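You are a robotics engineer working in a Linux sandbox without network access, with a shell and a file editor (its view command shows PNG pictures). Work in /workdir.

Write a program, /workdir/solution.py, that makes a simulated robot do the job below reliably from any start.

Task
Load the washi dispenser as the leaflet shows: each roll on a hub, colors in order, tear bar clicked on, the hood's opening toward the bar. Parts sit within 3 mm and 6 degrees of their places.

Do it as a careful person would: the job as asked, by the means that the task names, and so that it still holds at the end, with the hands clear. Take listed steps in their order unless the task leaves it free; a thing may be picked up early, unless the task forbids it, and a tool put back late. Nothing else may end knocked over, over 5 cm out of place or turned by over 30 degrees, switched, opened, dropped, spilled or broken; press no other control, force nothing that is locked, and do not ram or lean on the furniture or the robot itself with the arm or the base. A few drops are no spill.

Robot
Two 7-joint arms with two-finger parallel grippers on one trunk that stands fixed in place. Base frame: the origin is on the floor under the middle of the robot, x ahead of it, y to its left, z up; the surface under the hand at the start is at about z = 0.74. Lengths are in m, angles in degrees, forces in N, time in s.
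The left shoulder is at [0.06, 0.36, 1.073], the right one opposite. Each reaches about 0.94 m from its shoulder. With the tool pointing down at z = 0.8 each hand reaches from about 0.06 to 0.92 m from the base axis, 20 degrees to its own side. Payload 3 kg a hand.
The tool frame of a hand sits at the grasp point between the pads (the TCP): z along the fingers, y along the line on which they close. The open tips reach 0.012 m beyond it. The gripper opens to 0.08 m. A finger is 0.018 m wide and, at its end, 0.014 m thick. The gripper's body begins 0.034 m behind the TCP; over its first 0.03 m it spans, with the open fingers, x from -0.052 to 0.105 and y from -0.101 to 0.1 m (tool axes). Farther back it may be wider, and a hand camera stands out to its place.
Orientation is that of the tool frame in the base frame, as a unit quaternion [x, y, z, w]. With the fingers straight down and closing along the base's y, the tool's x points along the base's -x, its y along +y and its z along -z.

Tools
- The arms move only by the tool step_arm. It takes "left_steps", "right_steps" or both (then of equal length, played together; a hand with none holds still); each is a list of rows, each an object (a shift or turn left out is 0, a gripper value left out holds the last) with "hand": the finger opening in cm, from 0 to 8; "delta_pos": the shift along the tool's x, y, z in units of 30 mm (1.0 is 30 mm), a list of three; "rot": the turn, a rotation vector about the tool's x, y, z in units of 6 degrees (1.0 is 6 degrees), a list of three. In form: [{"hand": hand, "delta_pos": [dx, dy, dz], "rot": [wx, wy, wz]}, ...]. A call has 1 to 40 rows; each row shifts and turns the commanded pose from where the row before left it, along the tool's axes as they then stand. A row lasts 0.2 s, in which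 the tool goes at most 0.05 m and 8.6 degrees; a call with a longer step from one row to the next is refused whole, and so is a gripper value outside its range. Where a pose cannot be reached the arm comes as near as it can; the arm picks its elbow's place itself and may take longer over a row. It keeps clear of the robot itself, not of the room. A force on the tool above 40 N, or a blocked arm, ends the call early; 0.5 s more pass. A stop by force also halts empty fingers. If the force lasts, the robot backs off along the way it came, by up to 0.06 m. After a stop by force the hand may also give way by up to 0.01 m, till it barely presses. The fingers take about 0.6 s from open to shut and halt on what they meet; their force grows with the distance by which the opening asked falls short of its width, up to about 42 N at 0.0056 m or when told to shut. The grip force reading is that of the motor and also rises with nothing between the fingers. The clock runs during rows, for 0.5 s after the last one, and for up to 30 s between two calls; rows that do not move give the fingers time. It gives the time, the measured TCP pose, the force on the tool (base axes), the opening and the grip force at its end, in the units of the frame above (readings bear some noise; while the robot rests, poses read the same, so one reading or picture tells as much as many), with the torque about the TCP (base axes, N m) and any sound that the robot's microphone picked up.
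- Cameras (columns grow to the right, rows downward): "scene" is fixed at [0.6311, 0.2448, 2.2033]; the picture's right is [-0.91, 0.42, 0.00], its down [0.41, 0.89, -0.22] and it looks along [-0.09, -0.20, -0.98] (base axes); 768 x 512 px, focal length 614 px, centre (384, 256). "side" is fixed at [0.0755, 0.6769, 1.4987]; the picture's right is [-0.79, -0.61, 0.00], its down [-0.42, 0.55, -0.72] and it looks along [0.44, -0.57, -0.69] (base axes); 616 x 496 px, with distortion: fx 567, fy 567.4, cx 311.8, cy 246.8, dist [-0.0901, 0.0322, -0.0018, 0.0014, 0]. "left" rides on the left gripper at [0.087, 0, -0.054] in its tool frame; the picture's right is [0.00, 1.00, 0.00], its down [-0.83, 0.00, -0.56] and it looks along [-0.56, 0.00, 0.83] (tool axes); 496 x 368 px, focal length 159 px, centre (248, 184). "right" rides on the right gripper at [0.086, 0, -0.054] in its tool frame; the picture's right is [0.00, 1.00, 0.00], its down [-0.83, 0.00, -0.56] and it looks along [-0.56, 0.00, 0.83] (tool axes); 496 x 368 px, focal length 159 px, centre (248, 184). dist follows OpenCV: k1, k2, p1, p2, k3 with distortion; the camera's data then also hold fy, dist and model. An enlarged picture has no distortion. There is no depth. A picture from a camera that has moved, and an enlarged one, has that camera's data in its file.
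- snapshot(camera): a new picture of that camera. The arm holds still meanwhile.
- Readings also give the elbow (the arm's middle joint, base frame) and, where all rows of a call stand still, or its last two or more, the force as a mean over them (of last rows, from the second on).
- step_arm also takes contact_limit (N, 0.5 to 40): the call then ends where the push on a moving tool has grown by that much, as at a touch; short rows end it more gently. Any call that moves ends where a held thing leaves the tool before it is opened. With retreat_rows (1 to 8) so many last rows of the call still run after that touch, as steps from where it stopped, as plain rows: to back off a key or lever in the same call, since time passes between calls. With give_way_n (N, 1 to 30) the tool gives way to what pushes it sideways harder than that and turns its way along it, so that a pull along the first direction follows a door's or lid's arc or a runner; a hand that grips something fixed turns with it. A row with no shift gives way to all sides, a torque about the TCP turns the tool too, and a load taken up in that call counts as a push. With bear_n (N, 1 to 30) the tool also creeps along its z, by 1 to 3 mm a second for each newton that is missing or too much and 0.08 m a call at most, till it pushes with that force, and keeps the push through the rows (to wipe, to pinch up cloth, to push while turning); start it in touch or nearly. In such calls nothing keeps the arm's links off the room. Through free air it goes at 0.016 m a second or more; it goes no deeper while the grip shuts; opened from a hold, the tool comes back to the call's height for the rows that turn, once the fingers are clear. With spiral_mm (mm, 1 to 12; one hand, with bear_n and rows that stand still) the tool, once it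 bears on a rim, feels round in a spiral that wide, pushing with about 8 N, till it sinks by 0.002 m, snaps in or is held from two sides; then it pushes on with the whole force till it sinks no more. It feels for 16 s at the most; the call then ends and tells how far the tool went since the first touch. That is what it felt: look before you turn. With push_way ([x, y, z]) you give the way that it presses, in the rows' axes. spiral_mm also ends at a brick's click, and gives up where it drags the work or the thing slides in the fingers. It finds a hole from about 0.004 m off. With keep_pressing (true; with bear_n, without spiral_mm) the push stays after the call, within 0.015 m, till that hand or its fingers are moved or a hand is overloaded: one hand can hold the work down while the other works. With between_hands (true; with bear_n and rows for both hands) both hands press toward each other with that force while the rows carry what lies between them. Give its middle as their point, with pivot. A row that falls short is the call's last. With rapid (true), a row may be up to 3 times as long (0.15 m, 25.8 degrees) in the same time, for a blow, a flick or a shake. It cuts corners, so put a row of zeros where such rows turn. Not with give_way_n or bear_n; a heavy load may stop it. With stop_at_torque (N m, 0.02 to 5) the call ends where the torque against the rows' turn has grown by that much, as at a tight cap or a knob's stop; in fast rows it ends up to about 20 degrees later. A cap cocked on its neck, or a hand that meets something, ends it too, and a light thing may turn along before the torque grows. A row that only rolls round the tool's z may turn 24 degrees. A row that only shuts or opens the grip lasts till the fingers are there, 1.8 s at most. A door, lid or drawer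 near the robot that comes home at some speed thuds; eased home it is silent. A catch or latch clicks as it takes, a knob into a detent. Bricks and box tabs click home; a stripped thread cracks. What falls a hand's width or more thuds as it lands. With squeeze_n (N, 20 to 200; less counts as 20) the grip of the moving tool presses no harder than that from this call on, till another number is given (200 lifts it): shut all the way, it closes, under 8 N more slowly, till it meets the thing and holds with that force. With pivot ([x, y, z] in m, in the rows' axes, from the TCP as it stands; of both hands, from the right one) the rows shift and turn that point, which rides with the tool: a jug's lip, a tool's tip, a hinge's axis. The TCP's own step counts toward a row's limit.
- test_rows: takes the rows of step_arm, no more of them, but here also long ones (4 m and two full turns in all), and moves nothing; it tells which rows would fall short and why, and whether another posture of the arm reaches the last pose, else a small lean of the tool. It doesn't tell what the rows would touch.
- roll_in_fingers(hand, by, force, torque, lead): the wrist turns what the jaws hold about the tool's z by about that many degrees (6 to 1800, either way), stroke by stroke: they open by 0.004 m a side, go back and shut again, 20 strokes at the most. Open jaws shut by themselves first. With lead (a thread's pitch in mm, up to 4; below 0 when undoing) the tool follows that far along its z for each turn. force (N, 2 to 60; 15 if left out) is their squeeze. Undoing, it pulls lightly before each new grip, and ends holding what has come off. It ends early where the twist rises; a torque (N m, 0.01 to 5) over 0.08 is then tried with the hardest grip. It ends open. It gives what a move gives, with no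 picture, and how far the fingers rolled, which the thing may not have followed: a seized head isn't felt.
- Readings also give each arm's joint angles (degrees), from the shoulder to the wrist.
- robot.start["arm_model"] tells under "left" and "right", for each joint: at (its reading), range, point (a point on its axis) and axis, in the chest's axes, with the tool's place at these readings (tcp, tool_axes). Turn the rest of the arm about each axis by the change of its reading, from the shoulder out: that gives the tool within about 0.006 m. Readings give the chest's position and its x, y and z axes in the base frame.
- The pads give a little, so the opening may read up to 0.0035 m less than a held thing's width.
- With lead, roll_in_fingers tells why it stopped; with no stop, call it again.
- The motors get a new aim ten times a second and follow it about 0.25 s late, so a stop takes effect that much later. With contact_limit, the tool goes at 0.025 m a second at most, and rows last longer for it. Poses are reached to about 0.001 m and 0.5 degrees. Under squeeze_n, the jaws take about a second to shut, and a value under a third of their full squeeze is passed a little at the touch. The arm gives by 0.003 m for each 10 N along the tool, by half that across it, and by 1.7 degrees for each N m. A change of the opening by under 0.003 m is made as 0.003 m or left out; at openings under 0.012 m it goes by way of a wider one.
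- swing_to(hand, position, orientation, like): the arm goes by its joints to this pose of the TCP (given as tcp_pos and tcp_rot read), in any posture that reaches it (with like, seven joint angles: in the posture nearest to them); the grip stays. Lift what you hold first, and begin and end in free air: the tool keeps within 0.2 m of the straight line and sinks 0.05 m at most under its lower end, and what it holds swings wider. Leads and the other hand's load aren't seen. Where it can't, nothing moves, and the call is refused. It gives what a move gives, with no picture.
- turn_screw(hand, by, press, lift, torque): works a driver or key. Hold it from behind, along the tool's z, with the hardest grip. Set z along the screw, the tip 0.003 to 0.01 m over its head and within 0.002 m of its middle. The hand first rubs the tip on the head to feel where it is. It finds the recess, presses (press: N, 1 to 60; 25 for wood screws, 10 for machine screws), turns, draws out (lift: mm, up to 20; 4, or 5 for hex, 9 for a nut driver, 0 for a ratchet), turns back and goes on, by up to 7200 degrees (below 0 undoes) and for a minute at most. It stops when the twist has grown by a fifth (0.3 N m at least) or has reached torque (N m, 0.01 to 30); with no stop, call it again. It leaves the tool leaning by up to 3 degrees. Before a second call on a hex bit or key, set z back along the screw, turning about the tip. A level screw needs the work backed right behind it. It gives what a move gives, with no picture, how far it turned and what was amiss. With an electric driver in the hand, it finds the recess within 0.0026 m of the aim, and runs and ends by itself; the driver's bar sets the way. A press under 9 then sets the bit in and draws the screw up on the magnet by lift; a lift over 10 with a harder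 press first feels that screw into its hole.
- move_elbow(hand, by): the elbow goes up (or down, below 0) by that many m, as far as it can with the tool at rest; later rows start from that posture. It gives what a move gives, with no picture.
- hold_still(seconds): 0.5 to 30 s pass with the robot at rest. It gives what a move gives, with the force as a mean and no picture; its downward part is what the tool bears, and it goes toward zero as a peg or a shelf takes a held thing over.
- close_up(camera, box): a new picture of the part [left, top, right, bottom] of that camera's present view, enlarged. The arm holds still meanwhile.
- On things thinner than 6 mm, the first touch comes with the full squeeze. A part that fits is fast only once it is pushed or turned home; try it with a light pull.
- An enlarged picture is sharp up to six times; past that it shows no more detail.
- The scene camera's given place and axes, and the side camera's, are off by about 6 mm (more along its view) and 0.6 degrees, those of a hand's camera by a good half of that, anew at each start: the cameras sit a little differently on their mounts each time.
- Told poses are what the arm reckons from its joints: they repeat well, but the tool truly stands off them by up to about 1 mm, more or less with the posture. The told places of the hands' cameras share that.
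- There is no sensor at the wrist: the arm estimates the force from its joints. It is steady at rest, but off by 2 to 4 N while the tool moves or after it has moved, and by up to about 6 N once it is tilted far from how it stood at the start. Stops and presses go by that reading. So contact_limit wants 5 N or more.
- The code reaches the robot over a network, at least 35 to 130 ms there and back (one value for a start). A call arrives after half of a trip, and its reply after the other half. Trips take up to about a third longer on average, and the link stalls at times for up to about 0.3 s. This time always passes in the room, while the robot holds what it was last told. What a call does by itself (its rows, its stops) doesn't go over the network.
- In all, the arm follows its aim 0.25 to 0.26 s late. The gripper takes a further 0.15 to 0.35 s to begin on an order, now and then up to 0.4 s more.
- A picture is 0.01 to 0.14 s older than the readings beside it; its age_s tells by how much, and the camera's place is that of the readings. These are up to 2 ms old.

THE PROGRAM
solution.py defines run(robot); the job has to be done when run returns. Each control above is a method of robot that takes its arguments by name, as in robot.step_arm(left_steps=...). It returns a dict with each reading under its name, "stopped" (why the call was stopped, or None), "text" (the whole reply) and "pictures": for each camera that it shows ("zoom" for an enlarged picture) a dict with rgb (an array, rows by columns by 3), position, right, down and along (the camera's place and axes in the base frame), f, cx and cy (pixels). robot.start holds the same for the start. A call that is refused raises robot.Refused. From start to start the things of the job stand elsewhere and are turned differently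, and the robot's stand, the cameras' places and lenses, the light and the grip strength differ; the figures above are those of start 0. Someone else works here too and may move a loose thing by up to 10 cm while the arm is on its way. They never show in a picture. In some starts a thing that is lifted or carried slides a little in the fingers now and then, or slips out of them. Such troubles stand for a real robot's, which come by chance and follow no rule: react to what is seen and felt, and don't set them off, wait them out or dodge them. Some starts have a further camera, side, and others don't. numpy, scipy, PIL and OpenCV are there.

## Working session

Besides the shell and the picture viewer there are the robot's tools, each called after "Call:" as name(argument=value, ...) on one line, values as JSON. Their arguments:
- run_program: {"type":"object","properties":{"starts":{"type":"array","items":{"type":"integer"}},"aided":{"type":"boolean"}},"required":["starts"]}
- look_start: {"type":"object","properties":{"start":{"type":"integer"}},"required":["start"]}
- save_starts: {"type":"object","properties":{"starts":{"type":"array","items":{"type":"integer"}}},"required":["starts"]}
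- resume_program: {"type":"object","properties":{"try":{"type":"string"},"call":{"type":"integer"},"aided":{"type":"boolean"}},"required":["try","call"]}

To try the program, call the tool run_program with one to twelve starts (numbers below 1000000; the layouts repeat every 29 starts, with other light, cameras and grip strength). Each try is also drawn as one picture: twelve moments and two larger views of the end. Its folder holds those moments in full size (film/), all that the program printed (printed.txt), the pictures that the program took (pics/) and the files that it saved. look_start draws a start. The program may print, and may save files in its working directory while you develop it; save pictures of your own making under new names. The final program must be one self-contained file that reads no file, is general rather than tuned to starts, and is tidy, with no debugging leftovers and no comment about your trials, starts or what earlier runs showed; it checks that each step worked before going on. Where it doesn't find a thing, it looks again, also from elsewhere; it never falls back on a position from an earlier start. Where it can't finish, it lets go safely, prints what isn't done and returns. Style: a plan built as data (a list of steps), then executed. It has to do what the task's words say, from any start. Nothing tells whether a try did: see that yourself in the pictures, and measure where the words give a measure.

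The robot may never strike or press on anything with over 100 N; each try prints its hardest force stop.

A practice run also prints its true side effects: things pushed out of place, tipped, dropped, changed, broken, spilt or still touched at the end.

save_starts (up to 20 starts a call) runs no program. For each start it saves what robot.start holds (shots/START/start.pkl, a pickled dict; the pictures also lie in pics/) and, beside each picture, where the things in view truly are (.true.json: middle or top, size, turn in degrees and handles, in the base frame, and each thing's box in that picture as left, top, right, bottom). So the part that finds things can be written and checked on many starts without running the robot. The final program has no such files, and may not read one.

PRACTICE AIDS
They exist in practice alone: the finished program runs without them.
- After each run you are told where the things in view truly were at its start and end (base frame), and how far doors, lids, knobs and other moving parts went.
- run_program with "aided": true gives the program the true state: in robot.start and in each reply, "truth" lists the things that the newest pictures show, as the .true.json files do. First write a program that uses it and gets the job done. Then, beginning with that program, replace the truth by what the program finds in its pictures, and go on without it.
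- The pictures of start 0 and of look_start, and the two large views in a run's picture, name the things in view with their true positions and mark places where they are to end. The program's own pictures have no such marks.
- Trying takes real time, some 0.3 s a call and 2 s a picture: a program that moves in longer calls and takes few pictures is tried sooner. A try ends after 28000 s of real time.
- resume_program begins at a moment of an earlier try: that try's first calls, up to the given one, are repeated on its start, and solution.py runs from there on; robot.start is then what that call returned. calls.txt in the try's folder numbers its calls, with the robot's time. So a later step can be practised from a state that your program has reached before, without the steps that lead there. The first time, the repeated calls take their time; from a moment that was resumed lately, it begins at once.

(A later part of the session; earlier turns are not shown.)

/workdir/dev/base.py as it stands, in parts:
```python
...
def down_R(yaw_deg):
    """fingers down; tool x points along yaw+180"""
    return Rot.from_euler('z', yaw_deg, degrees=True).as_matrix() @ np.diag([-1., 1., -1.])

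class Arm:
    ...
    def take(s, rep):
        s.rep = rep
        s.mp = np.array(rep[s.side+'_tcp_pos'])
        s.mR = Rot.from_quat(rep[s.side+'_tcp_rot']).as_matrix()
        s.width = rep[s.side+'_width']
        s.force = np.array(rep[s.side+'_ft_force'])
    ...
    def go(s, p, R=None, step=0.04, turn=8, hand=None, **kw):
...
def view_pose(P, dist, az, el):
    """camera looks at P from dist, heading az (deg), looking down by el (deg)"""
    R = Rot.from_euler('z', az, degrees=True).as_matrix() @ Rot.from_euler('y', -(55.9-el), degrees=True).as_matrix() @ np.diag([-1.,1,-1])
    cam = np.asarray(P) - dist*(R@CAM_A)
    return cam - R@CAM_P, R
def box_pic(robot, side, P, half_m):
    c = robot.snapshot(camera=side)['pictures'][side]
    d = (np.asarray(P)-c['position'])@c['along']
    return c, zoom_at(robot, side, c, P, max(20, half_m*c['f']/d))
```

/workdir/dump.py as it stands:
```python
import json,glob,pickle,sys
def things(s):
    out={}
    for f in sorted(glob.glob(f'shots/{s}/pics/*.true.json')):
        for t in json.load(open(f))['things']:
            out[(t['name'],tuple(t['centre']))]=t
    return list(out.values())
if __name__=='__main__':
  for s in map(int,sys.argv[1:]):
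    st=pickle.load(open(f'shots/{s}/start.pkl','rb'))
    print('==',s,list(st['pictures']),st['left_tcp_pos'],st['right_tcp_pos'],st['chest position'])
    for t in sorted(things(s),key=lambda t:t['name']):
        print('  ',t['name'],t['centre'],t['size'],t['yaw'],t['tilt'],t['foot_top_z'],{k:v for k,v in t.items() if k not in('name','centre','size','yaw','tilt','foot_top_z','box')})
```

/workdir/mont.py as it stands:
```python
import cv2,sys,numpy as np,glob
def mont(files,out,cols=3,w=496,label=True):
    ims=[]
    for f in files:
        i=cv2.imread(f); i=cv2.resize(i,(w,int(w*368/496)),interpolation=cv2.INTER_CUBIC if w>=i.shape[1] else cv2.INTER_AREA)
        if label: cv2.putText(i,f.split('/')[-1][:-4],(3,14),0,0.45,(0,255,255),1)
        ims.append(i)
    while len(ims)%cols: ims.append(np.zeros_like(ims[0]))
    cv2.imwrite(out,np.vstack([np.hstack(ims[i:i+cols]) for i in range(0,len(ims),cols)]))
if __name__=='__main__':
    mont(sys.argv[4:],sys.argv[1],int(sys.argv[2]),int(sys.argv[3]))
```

Call:
run_program(starts=[4], aided=true)

```text
start 4: the program ran to its end; ended at 34 s after 65 calls; force stops 0; side effects: none; picture: runs/004_start4/film.png
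truly, at the start (base frame, m): dispenser base middle [0.568, -0.021, 0.773], turned -90.0 degrees; tape hub middle [0.654, -0.138, 0.763], turned 179.0 degrees; wide washi roll middle [0.471, -0.094, 0.757], turned -37.0 degrees; tape hub middle [0.515, -0.381, 0.763], turned 6.0 degrees; wide washi roll middle [0.393, 0.294, 0.754], turned 172.0 degrees; tape hub middle [0.455, -0.311, 0.763], turned -23.0 degrees; wide washi roll middle [0.566, 0.297, 0.757], turned -59.0 degrees; tape hub middle [0.555, -0.189, 0.763], turned 94.0 degrees; wide washi roll middle [0.472, 0.349, 0.757], turned 82.0 degrees; tape hub middle [0.581, -0.386, 0.763], turned 16.0 degrees; wide washi roll middle [0.666, 0.0, 0.757], turned -144.0 degrees; dispenser hood middle [0.678, 0.312, 0.784], turned -79.0 degrees; tear bar middle [0.579, -0.32, 0.762], turned -14.0 degrees; dispenser board middle [0.556, -0.021, 0.749], turned -90.0 degrees; dispenser leaflet middle [0.867, -0.073, 0.873], turned -83.0 degrees; burnisher middle [0.435, -0.69, 0.752], turned -86.0 degrees
truly, at the end (base frame, m): dispenser base middle [0.568, -0.021, 0.773], turned -90.0 degrees; tape hub middle [0.654, -0.138, 0.763], turned 179.0 degrees; wide washi roll middle [0.471, -0.094, 0.757], turned -37.0 degrees; tape hub middle [0.515, -0.381, 0.763], turned 6.0 degrees; wide washi roll middle [0.393, 0.294, 0.754], turned 172.0 degrees; tape hub middle [0.455, -0.311, 0.763], turned -23.0 degrees; wide washi roll middle [0.566, 0.297, 0.757], turned -59.0 degrees; tape hub middle [0.555, -0.189, 0.763], turned 94.0 degrees; wide washi roll middle [0.472, 0.349, 0.757], turned 82.0 degrees; tape hub middle [0.581, -0.386, 0.763], turned 16.0 degrees; wide washi roll middle [0.666, 0.0, 0.757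], turned -144.0 degrees; dispenser hood middle [0.678, 0.312, 0.784], turned -79.0 degrees; tear bar middle [0.579, -0.32, 0.762], turned -14.0 degrees; burnisher middle [0.435, -0.69, 0.752], turned -86.0 degrees; caddy middle [0.585, -0.73, 0.757], turned -90.0 degrees; dispenser board middle [0.556, -0.021, 0.749], turned -90.0 degrees
0 89 [-0.00044964  0.0001      0.00126315]
0 56 [ 0.00014518 -0.0004      0.00015559]
0 30 [ 0.00044286 -0.0004      0.00026689]
-80 40 [-7.41317539e-05 -1.21471592e-04 -2.69055220e-04]
-45 40 [-0.00017835  0.00017835  0.00081233]
0 89 [ 4.01086387e-04 -4.00000000e-04  6.65378028e-05]
0 56 [ 2.30262737e-04  0.00000000e+00 -2.39526000e-05]
0 25 [-0.00085736 -0.0009     -0.00057096]
70 30 [-0.00045931  0.00018766 -0.00043068]
-45 40 [ 7.28008875e-05 -1.07280089e-03 -5.69055220e-04]
```

```bash
cd /workdir; P=runs/004_start4/pics; ls $P | grep png | tr '\n' ' '; python3 - <<'E'
import cv2,glob,numpy as np
fs=sorted(glob.glob('/workdir/runs/004_start4/pics/*_zoom.png'))
ims=[cv2.rotate(cv2.imread(f),cv2.ROTATE_180) for f in fs[:15]]
ims=[cv2.convertScaleAbs(i,alpha=1.5) for i in ims]
rows=[np.hstack([ims[3*c+r] for c in (4,3,2,1,0)]) for r in (2,1,0)]
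m=np.vstack(rows); cv2.imwrite('/tmp/a.png',m[:,:1488]); cv2.imwrite('/tmp/b.png',m[:,992:])
E
```

```text
000_left.png 000_right.png 000_scene.png 000_side.png 003_left.png 004_zoom.png 005_zoom.png 006_zoom.png 007_zoom.png 008_zoom.png 009_zoom.png 010_zoom.png 011_zoom.png 012_zoom.png 013_zoom.png 014_zoom.png 015_zoom.png 017_zoom.png 018_zoom.png 019_zoom.png 022_left.png 023_zoom.png 024_zoom.png 025_zoom.png 027_zoom.png 029_left.png 030_zoom.png 031_zoom.png 032_zoom.png 033_zoom.png 035_left.png 036_zoom.png 037_zoom.png 038_zoom.png 039_zoom.png 042_left.png 043_zoom.png 044_zoom.png 045_zoom.png 046_zoom.png 048_left.png 049_zoom.png 050_zoom.png 051_zoom.png 052_zoom.png 056_left.png 057_zoom.png 059_left.png 060_zoom.png 062_left.png 063_zoom.png 066_left.png 067_zoom.png 069_left.png 070_zoom.png 
```

View /tmp/b.png

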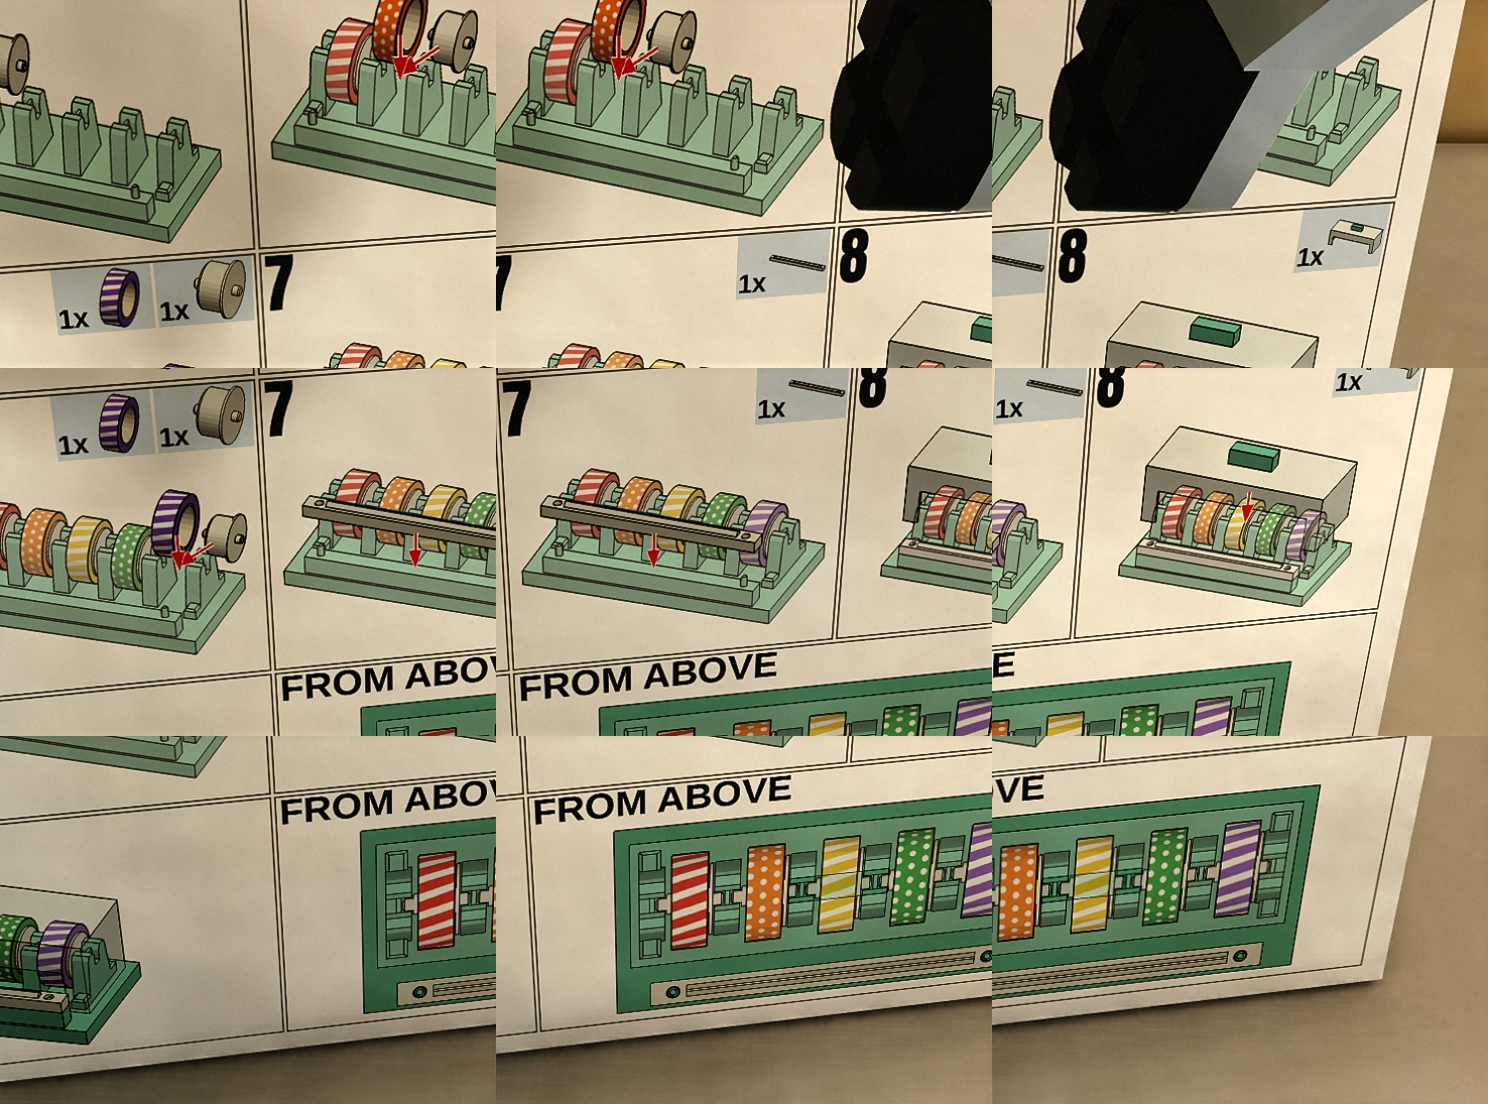

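```bash
cd /workdir; P=runs/004_start4/pics; sed -i 's/i=cv2.imread(f);/i=cv2.imread(f); i=cv2.rotate(i,cv2.ROTATE_180) if ROT else i; i=cv2.convertScaleAbs(i,alpha=GAIN);/; 1a import os; ROT=int(os.environ.get("ROT",0)); GAIN=float(os.environ.get("GAIN",1))' mont.py; ROT=1 GAIN=1.3 python3 mont.py /tmp/a.png 3 496 $P/{027,025,024,033,032,031,039,038,037}_zoom.png; ROT=1 GAIN=1.3 python3 mont.py /tmp/b.png 3 496 $P/{043,044,046,049,050,052,057,060,063,067,070,023}_zoom.png
```

```text
(no output)
```

View /tmp/a.png

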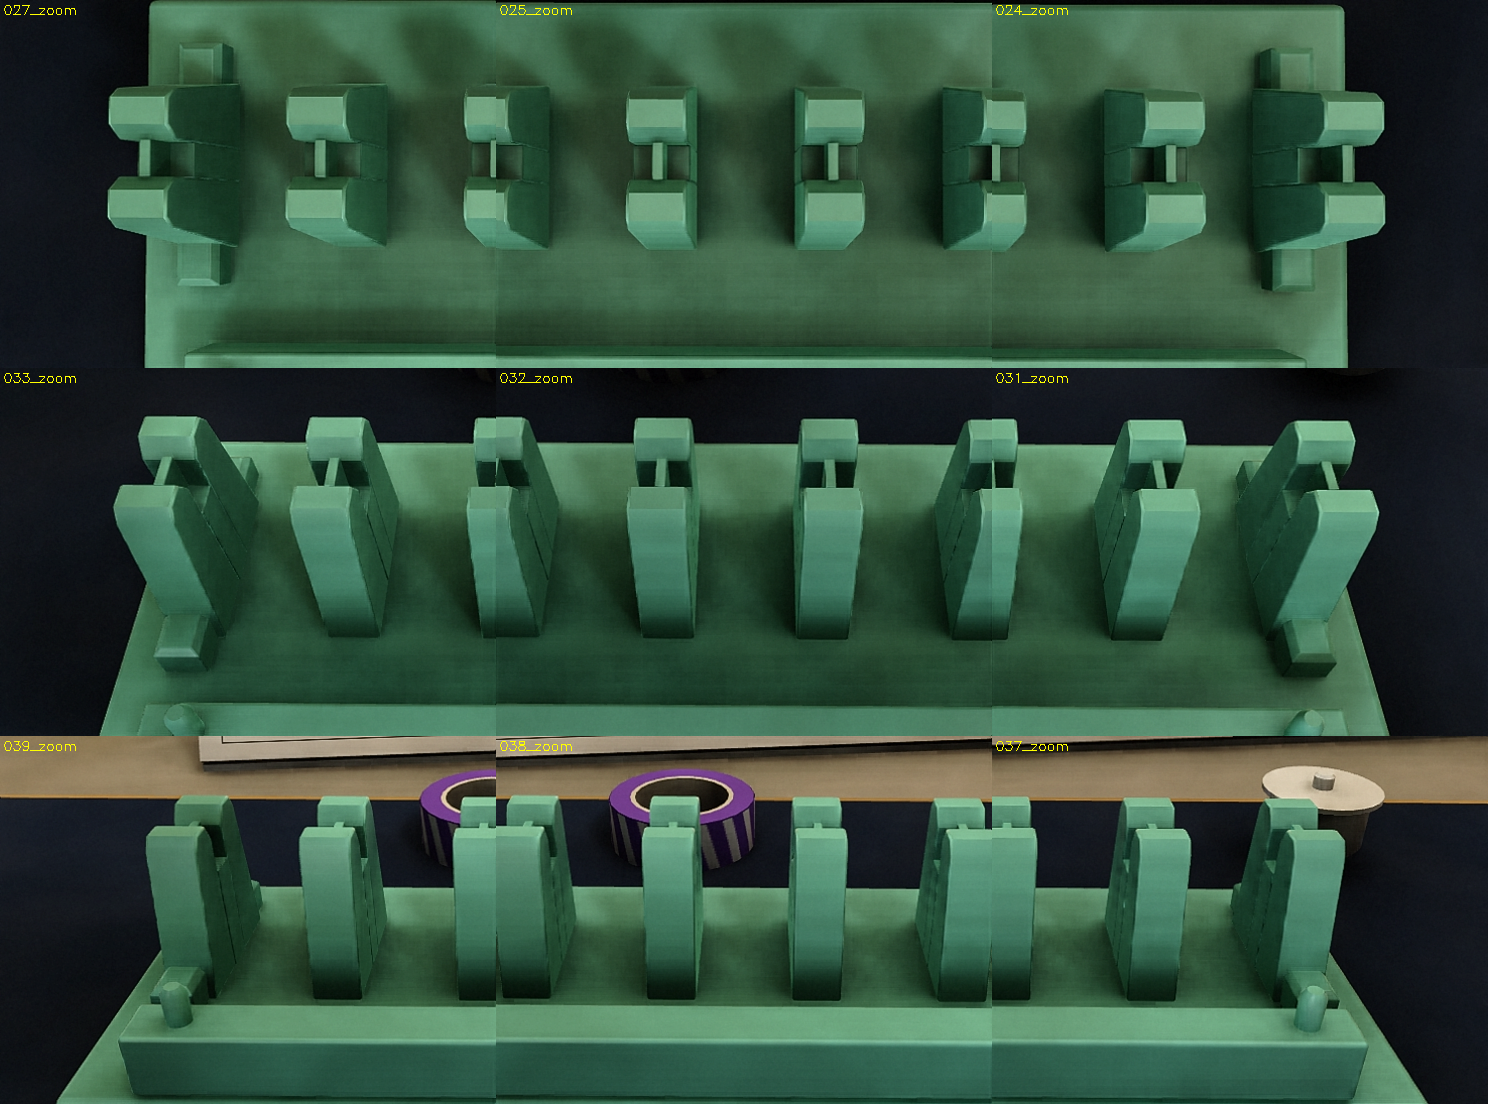

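View /tmp/b.png

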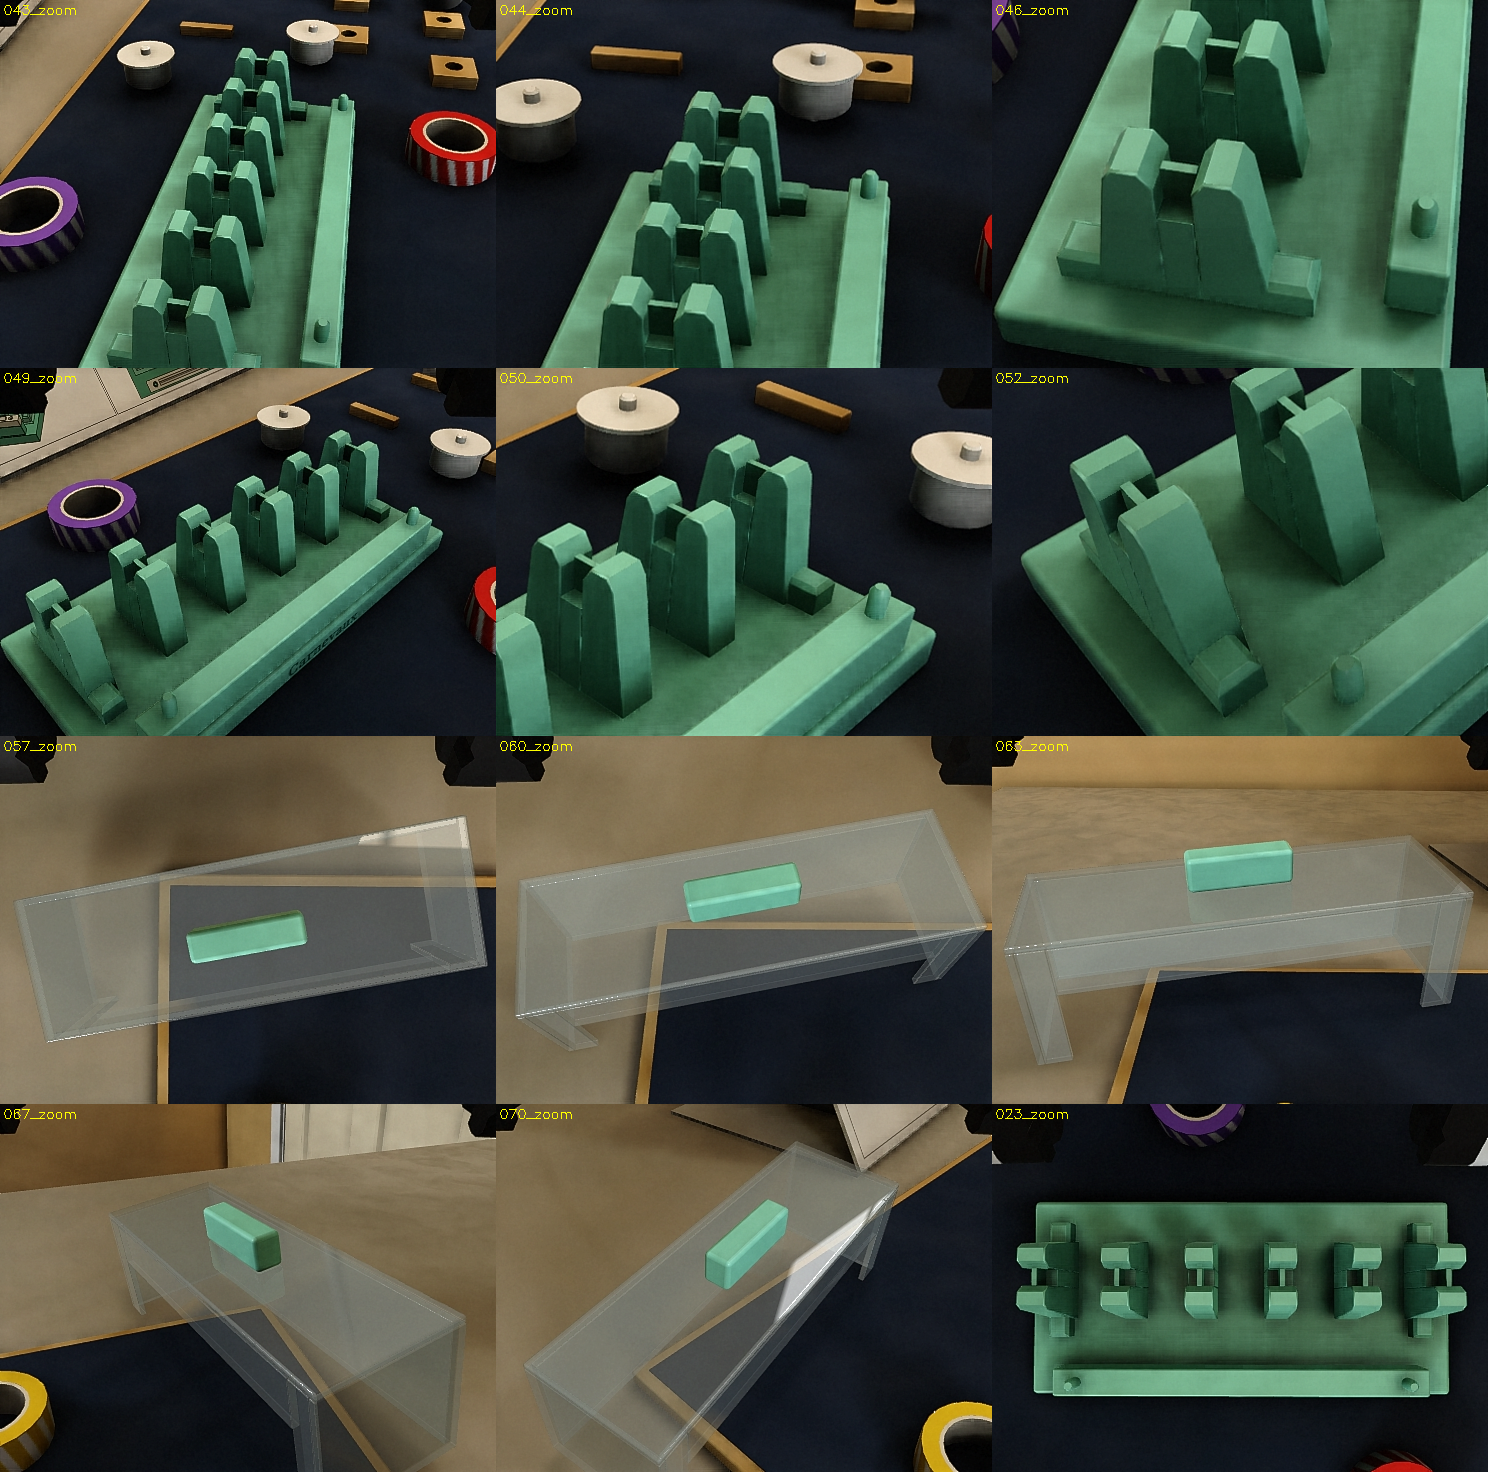

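```bash
cd /workdir; python3 - <<'E'
import pickle,numpy as np,cv2
from scipy.spatial.transform import Rotation as Rot
from dump import things
np.set_printoptions(precision=3,suppress=True,linewidth=200)
for s in range(29):
    st=pickle.load(open(f'shots/{s}/start.pkl','rb'))
    o=''
    for c,p in st['pictures'].items():
        o+=f" {c}:{p['rgb'].shape[:2]} f{p['f']:.0f}{'D' if 'dist' in p else ''}"
    p=st['pictures']['left']; R=Rot.from_quat(st['left_tcp_rot']).as_matrix()
    print(s,o,st['pictures']['scene']['position'],R.T@(p['position']-st['left_tcp_pos']),R.T@p['along'],st['left_tcp_rot'])
ims=[]
for s in range(29):
    st=pickle.load(open(f'shots/{s}/start.pkl','rb'))
    ims.append(cv2.rotate(st['pictures']['left']['rgb'][...,::-1],cv2.ROTATE_180))
ims=[cv2.resize(i,(372,276),interpolation=cv2.INTER_AREA) for i in ims]+[np.zeros((276,372,3),np.uint8)]
cv2.imwrite('/tmp/a.png',np.vstack([np.hstack(ims[i:i+5]) for i in range(0,30,5)]))
E
```

```text
0  scene:(512, 768) f614 right:(368, 496) f159 left:(368, 496) f159 side:(496, 616) f567D [0.631 0.245 2.203] [ 0.087  0.    -0.054] [-0.561  0.     0.828] [0.0, 1.0, 0.0, 0.0]
1  scene:(512, 768) f570 right:(368, 496) f159 left:(368, 496) f159 side:(496, 616) f613D [ 0.253 -0.008  1.802] [ 0.087  0.    -0.054] [-0.563  0.001  0.827] [0.0, 1.0, 0.0, 0.0]
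2  scene:(512, 768) f703 right:(368, 496) f159 left:(368, 496) f159 side:(496, 616) f543D [0.477 0.31  2.152] [ 0.087  0.001 -0.054] [-0.562 -0.     0.827] [-0.001, 1.0, 0.0, 0.0]
3  scene:(512, 768) f484 right:(368, 496) f159 left:(368, 496) f159 side:(496, 616) f491D [ 0.434 -0.022  1.849] [ 0.087 -0.    -0.054] [-0.564 -0.     0.826] [-0.001, 1.0, 0.0, 0.0]
4  scene:(512, 768) f579 right:(368, 496) f159 left:(368, 496) f159 side:(496, 616) f470D [ 0.183 -0.167  1.784] [ 0.086 -0.    -0.054] [-0.562 -0.002  0.827] [-0.001, 1.0, 0.0, 0.0]
5  scene:(512, 768) f598 right:(368, 496) f159 left:(368, 496) f159 side:(496, 616) f576D [ 0.745 -0.087  1.765] [ 0.087 -0.    -0.054] [-0.564 -0.001  0.826] [0.0, 1.0, 0.0, -0.001]
6  scene:(512, 768) f620 right:(368, 496) f159 left:(368, 496) f159 side:(496, 616) f520D [ 0.868 -0.07   1.751] [ 0.086  0.    -0.054] [-0.562 -0.     0.827] [-0.001, 1.0, 0.0, 0.0]
7  scene:(512, 768) f574 right:(368, 496) f159 left:(368, 496) f159 side:(496, 616) f613D [0.755 0.171 1.808] [ 0.087  0.    -0.054] [-0.562  0.001  0.827] [-0.001, 1.0, 0.0, 0.0]
8  scene:(512, 768) f669 right:(368, 496) f159 left:(368, 496) f159 side:(496, 616) f509D [ 0.252 -0.251  1.792] [ 0.087 -0.    -0.054] [-0.563 -0.     0.827] [-0.001, 1.0, 0.0, 0.0]
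9  scene:(512, 768) f703 right:(368, 496) f159 left:(368, 496) f159 side:(496, 616) f448D [ 0.085 -0.194  1.725] [ 0.087  0.    -0.054] [-0.563 -0.003  0.826] [-0.003, 1.0, 0.001, 0.0]
10  scene:(512, 768) f703 right:(368, 496) f159 left:(368, 496) f159 side:(496, 616) f613D [0.66  0.024 1.86 ] [ 0.087 -0.    -0.054] [-0.563  0.     0.826] [-0.001, 1.0, -0.001, 0.0]
11  scene:(512, 768) f703 right:(368, 496) f159 left:(368, 496) f159 side:(496, 616) f549D [ 0.199 -0.108  1.841] [ 0.087  0.    -0.054] [-0.563 -0.001  0.827] [-0.001, 1.0, 0.0, 0.0]
12  scene:(512, 768) f703 right:(368, 496) f159 left:(368, 496) f159 side:(496, 616) f492D [0.249 0.092 2.089] [ 0.086  0.    -0.054] [-0.561 -0.     0.828] [0.0, 1.0, -0.001, 0.001]
13  scene:(512, 768) f672 right:(368, 496) f159 left:(368, 496) f159 side:(496, 616) f508D [0.509 0.249 2.174] [ 0.086  0.    -0.054] [-0.561 -0.     0.828] [-0.001, 1.0, 0.0, 0.0]
14  scene:(512, 768) f498 right:(368, 496) f159 left:(368, 496) f159 side:(496, 616) f513D [ 0.127 -0.138  1.808] [ 0.086  0.    -0.054] [-0.562  0.     0.827] [0.0, 1.0, 0.0, 0.0]
15  scene:(512, 768) f595 right:(368, 496) f159 left:(368, 496) f159 side:(496, 616) f478D [ 0.172 -0.114  1.794] [ 0.087 -0.    -0.054] [-0.561 -0.     0.828] [-0.001, 1.0, 0.0, 0.001]
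16  scene:(512, 768) f703 right:(368, 496) f159 left:(368, 496) f159 side:(496, 616) f518D [0.792 0.067 2.146] [ 0.087  0.    -0.054] [-0.562  0.002  0.827] [0.0, 1.0, 0.0, 0.0]
17  scene:(512, 768) f640 right:(368, 496) f159 left:(368, 496) f159 side:(496, 616) f548D [ 0.35  -0.005  1.837] [ 0.086  0.    -0.054] [-0.563  0.001  0.827] [-0.001, 1.0, -0.001, 0.0]
18  scene:(512, 768) f578 right:(368, 496) f159 left:(368, 496) f159 side:(496, 616) f498D [0.368 0.232 1.784] [ 0.086  0.    -0.054] [-0.562 -0.     0.827] [0.0, 1.0, 0.0, 0.0]
19  scene:(512, 768) f649 right:(368, 496) f159 left:(368, 496) f159 side:(496, 616) f490D [0.286 0.076 1.792] [ 0.086  0.    -0.054] [-0.563 -0.     0.826] [0.0, 1.0, 0.0, 0.0]
20  scene:(512, 768) f703 right:(368, 496) f159 left:(368, 496) f159 side:(496, 616) f520D [ 0.308 -0.168  2.14 ] [ 0.087  0.001 -0.054] [-0.562 -0.     0.827] [0.0, 1.0, 0.001, 0.0]
21  scene:(512, 768) f543 right:(368, 496) f159 left:(368, 496) f159 side:(496, 616) f596D [0.255 0.09  1.817] [ 0.087  0.    -0.054] [-0.562 -0.001  0.827] [-0.001, 1.0, 0.0, 0.0]
22  scene:(512, 768) f592 right:(368, 496) f159 left:(368, 496) f159 side:(496, 616) f465D [ 0.912 -0.053  1.804] [ 0.087 -0.    -0.054] [-0.563 -0.001  0.826] [-0.001, 1.0, 0.0, 0.0]
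23  scene:(512, 768) f463 right:(368, 496) f159 left:(368, 496) f159 side:(496, 616) f613D [0.372 0.227 1.806] [ 0.087 -0.    -0.054] [-0.563 -0.001  0.826] [-0.001, 1.0, 0.0, 0.0]
24  scene:(512, 768) f703 right:(368, 496) f159 left:(368, 496) f159 side:(496, 616) f501D [0.945 0.301 2.154] [ 0.087 -0.    -0.054] [-0.564  0.     0.826] [-0.001, 1.0, 0.0, 0.0]
25  scene:(512, 768) f552 right:(368, 496) f159 left:(368, 496) f159 side:(496, 616) f528D [ 0.445 -0.232  1.832] [ 0.087  0.    -0.054] [-0.562 -0.001  0.827] [-0.001, 1.0, 0.0, 0.0]
26  scene:(512, 768) f574 right:(368, 496) f159 left:(368, 496) f159 side:(496, 616) f613D [ 0.755 -0.073  2.193] [ 0.087 -0.    -0.054] [-0.563 -0.     0.827] [-0.001, 1.0, 0.0, -0.001]
27  scene:(512, 768) f505 right:(368, 496) f159 left:(368, 496) f159 side:(496, 616) f540D [ 0.344 -0.114  1.79 ] [ 0.087 -0.    -0.054] [-0.563  0.001  0.827] [0.0, 1.0, 0.0, 0.0]
28  scene:(512, 768) f600 right:(368, 496) f159 left:(368, 496) f159 side:(496, 616) f530D [ 0.392 -0.356  1.804] [ 0.087  0.    -0.054] [-0.561 -0.001  0.828] [-0.001, 1.0, 0.0, 0.0]
```

View /tmp/a.png

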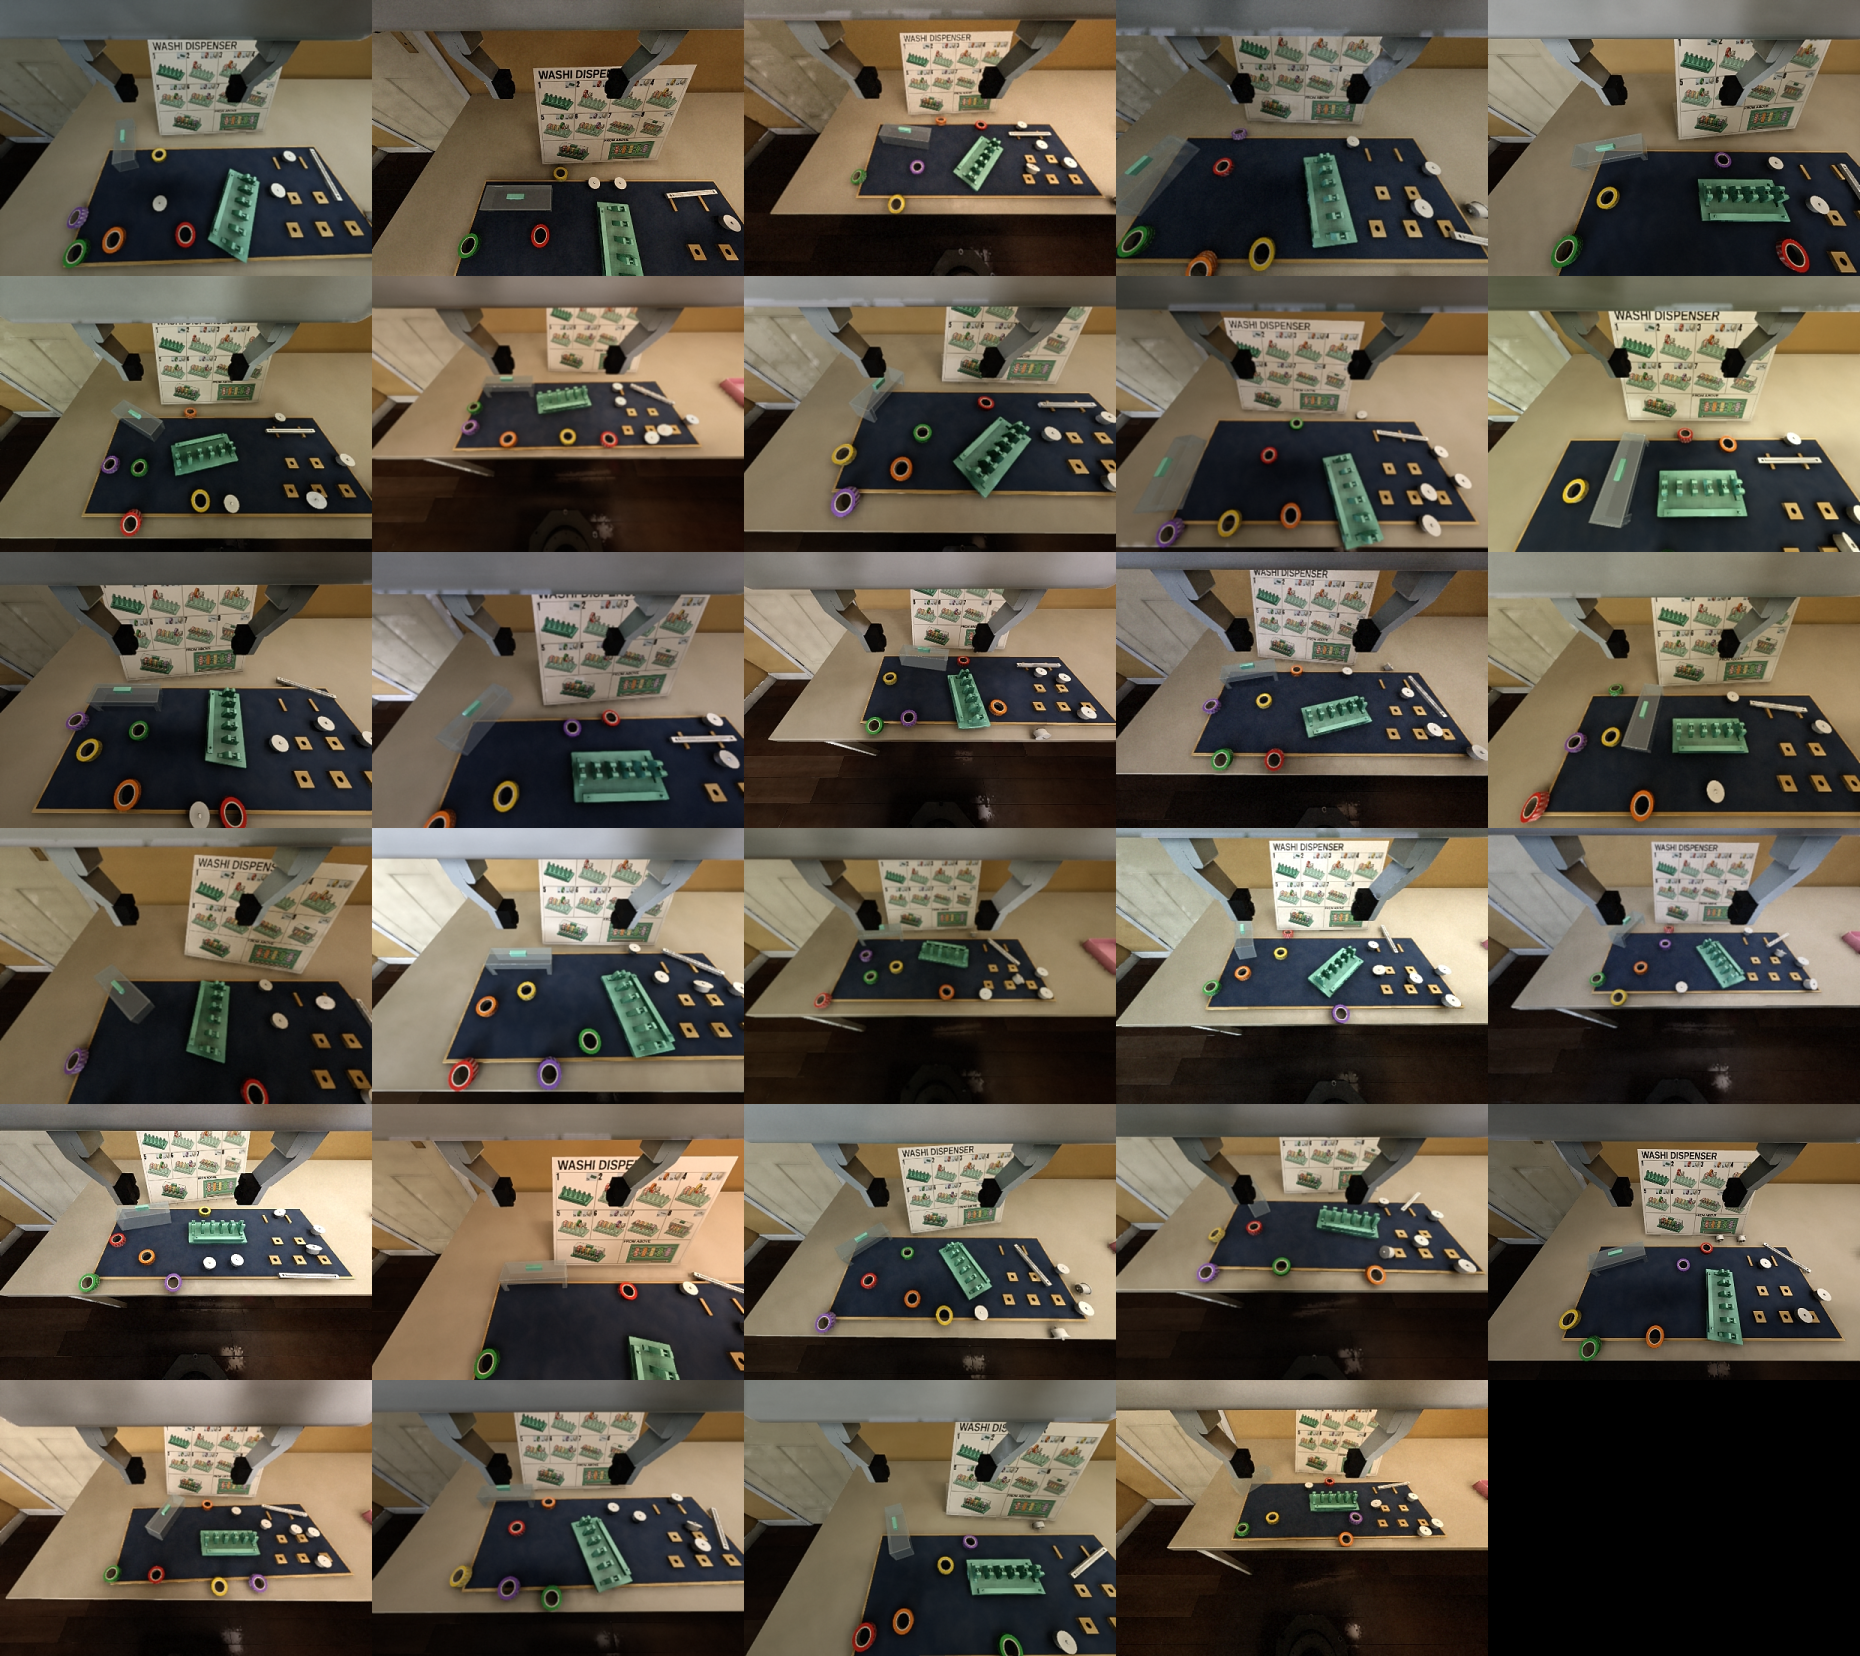

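```bash
cd /workdir; cat >> dev/base.py <<'E'
def grip(A, w, **kw):
    rep = A.r.step_arm(**{A.side+'_steps':[{'hand':w*100}]}, **kw); A.take(rep)
    print('grip', w, A.width, rep[A.side+'_grasp_force'], rep['stopped'])
    return rep
def truth(robot, name, near, cam='scene'):
    T = robot.snapshot(camera=cam)['truth']
    c=[t for t in T if name in t['name']]
    if not c: return None
    return min(c, key=lambda t: np.linalg.norm(np.array(t['centre'])-near))
def say(robot, P, cam='scene', r=0.05):
    for t in robot.snapshot(camera=cam)['truth']:
        if np.linalg.norm(np.array(t['centre'])-P)<r: print('   ',t['name'],t['centre'],t['yaw'],t['tilt'],t['foot_top_z'])
E
cat dev/base.py > solution.py; cat >> solution.py <<'E'

def run(robot):
    T = robot.start['truth']
    g = lambda n: [t for t in T if t['name']==n]
    L, Rr = Arm(robot,'left'), Arm(robot,'right')
    hub = np.array([0.555,-0.189,0.763]); roll=np.array([0.471,-0.094,0.757])
    L.go([0.55,0.3,1.0])
    p,R = view_pose(roll+[0,0,0.01],0.3,-120,20)
    print(p)
    L.go(p,R); print(L.mp-p)
    Rr.go([hub[0],hub[1],0.83], down_R(0), hand=0.05)
    box_pic(robot,'right',hub,0.04)
    Rr.go([hub[0],hub[1],0.772+0.008],step=0.02)
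    box_pic(robot,'right',hub,0.04)
    grip(Rr,0.0,squeeze_n=20)
    box_pic(robot,'right',hub,0.04)
    Rr.go([hub[0],hub[1],0.82])
    say(robot,Rr.p,'right')
    Rr.go([roll[0],roll[1],0.81])
    say(robot,Rr.p,'right',0.08)
    box_pic(robot,'right',roll+[0,0,0.02],0.04)
    box_pic(robot,'left',roll+[0,0,0.02],0.04)
    box_pic(robot,'left',roll+[0,0,0.1],0.15)
    rep=Rr.go([roll[0],roll[1],0.778],step=0.005,contact_limit=6); print(rep['text'])
    say(robot,Rr.p,'right',0.08)
    box_pic(robot,'right',roll+[0,0,0.01],0.04)
    box_pic(robot,'left',roll+[0,0,0.02],0.04)
    grip(Rr,0.06)
    say(robot,Rr.p,'right',0.08)
    Rr.go([roll[0],roll[1],0.749+0.015],step=0.01)
    grip(Rr,0.0)
    box_pic(robot,'left',roll+[0,0,0.02],0.04)
    Rr.go([roll[0],roll[1],0.81])
    say(robot,Rr.p,'right',0.08)
    box_pic(robot,'right',Rr.p,0.04)
    box_pic(robot,'left',Rr.p,0.04)
    L.go([0.55,0.3,1.0],down_R(0))
    Rr.go([0.5,-0.05,1.0])
    for a in (45,80,90):
        R = Rot.from_euler('x', a, degrees=True).as_matrix()@down_R(0)
        Rr.go([0.5,-0.05,1.0],R)
        say(robot,Rr.p,'right',0.08)
    print(Rr.rep['text'])
    box_pic(robot,'right',Rr.p,0.04)
    p,R = view_pose(Rr.p+[0,-0.05,0],0.25,-45,70); L.go(p,R)
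    box_pic(robot,'left',Rr.p+[0,-0.05,0],0.15)
    box_pic(robot,'left',Rr.p,0.05)
    box_pic(robot,'scene',Rr.p,0.2)
E
```

```text
(no output)
```

Call:
run_program(starts=[4], aided=true)

```text
start 4: the program ran to its end; ended at 36 s after 56 calls; force stops 0; side effects: wd roll red is still touched; picture: runs/005_start4/film.png
truly, at the start (base frame, m): dispenser base middle [0.568, -0.021, 0.773], turned -90.0 degrees; tape hub middle [0.654, -0.138, 0.763], turned 179.0 degrees; wide washi roll middle [0.471, -0.094, 0.757], turned -37.0 degrees; tape hub middle [0.515, -0.381, 0.763], turned 6.0 degrees; wide washi roll middle [0.393, 0.294, 0.754], turned 172.0 degrees; tape hub middle [0.455, -0.311, 0.763], turned -23.0 degrees; wide washi roll middle [0.566, 0.297, 0.757], turned -59.0 degrees; tape hub middle [0.555, -0.189, 0.763], turned 94.0 degrees; wide washi roll middle [0.472, 0.349, 0.757], turned 82.0 degrees; tape hub middle [0.581, -0.386, 0.763], turned 16.0 degrees; wide washi roll middle [0.666, 0.0, 0.757], turned -144.0 degrees; dispenser hood middle [0.678, 0.312, 0.784], turned -79.0 degrees; tear bar middle [0.579, -0.32, 0.762], turned -14.0 degrees; dispenser board middle [0.556, -0.021, 0.749], turned -90.0 degrees; dispenser leaflet middle [0.867, -0.073, 0.873], turned -83.0 degrees; burnisher middle [0.435, -0.69, 0.752], turned -86.0 degrees
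truly, at the end (base frame, m): dispenser base middle [0.568, -0.021, 0.773], turned -90.0 degrees; tape hub middle [0.654, -0.138, 0.763], turned 179.0 degrees; wide washi roll middle [0.499, -0.044, 1.0], turned 0.0 degrees; tape hub middle [0.515, -0.381, 0.763], turned 6.0 degrees; wide washi roll middle [0.393, 0.294, 0.754], turned 172.0 degrees; tape hub middle [0.455, -0.311, 0.763], turned -23.0 degrees; wide washi roll middle [0.566, 0.297, 0.757], turned -59.0 degrees; tape hub middle [0.499, -0.043, 1.0], turned -176.0 degrees; wide washi roll middle [0.472, 0.349, 0.757], turned 82.0 degrees; tape hub middle [0.581, -0.386, 0.763], turned 16.0 degrees; wide washi roll middle [0.666, 0.0, 0.757], turned -144.0 degrees; dispenser hood middle [0.678, 0.312, 0.784], turned -79.0 degrees; tear bar middle [0.579, -0.32, 0.762], turned -14.0 degrees; dispenser board middle [0.556, -0.021, 0.749], turned -90.0 degrees; dispenser leaflet middle [0.867, -0.073, 0.873], turned -83.0 degrees
s the tool got
time_s: 16.2
left_tcp_pos: [0.5608, 0.0618, 0.8767]
left_tcp_rot: [0.823, 0.475, -0.269, 0.155]
left_ft_force: [1.1, -1.5, -0.3]
left_torque: [-0.1, 0.16, -0.14]
left_width: 0.08
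left_grasp_force: 0.0
left_joint angles: [9.8, 26.4, 13.6, 115.4, 39.4, 51.6, -126.2]
left_elbow: [0.2658, 0.305, 1.32]
right_tcp_pos: [0.4714, -0.0944, 0.7799]
right_tcp_rot: [-0.001, 1.0, 0.0, 0.0]
right_ft_force: [0.3, 0.2, 0.5]
right_torque: [-0.04, 0.09, 0.0]
right_width: 0.0337
right_grasp_force: 19.4
right_joint angles: [23.0, 24.6, 8.2, 137.7, -10.9, 18.2, 40.6]
right_elbow: [0.245, -0.2687, 1.3259]
right joints allow a turn about the tool's z of: [130.0, -290.0]
chest position: [-0.0001, -0.0, 1.0729]
chest axes: [[1.0, 0.0, 0.0], [0.0, 1.0, 0.0], [0.0, 0.0, 1.0]]
stopped in row 7 (right hand): the force on the tool changed by as much as was asked; the commanded pose now lies on the row's line, as far along as the tool got
    wide washi roll [0.47, -0.095, 0.757] -37.0 0 [0.749, 0.765]
    tape hub [0.471, -0.095, 0.764] 94.0 1 [0.749, 0.778]
grip 0.06 0.0597 0.1 None
    wide washi roll [0.47, -0.095, 0.757] -37.0 0 [0.749, 0.765]
    tape hub [0.471, -0.095, 0.763] 94.0 0 [0.749, 0.778]
grip 0.0 0.0451 21.0 None
    wide washi roll [0.47, -0.094, 0.804] -38.0 1 [0.796, 0.812]
    tape hub [0.47, -0.094, 0.803] 94.0 1 [0.789, 0.818]
    wide washi roll [0.499, -0.046, 0.995] -29.0 46 [0.966, 1.023]
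    tape hub [0.5, -0.046, 0.994] 96.0 46 [0.971, 1.017]
    wide washi roll [0.499, -0.044, 0.999] -7.0 81 [0.966, 1.032]
    tape hub [0.499, -0.043, 0.998] 126.0 81 [0.977, 1.02]
    wide washi roll [0.499, -0.044, 1.0] 0.0 91 [0.968, 1.033]
    tape hub [0.499, -0.043, 1.0] -175.0 91 [0.98, 1.019]
time_s: 32.6
left_tcp_pos: [0.5493, 0.3003, 0.9991]
left_tcp_rot: [-0.002, 1.0, 0.0, -0.001]
left_ft_force: [1.0, -0.3, 0.1]
left_torque: [-0.11, 0.13, 0.07]
left_width: 0.08
left_grasp_force: 0.2
left_joint angles: [8.1, -4.0, -1.2, 134.7, -0.1, 49.4, 7.2]
left_elbow: [0.1201, 0.3529, 1.394]
right_tcp_pos: [0.4993, -0.0496, 1.0003]
right_tcp_rot: [0.001, 0.707, 0.707, 0.002]
right_ft_force: [0.5, -1.5, -2.0]
right_torque: [0.05, 0.19, 0.26]
right_width: 0.0451
right_grasp_force: 21.2
right_joint angles: [8.9, 11.4, 5.9, 138.2, 102.5, 81.5, -60.8]
right_elbow: [0.2, -0.3291, 1.366]
right joints allow a turn about the tool's z of: [180.0, -140.0]
chest position: [-0.0002, 0.0001, 1.0729]
chest axes: [[1.0, 0.0, 0.0001], [0.0, 1.0, -0.0001], [-0.0001, 0.0001, 1.0]]
```

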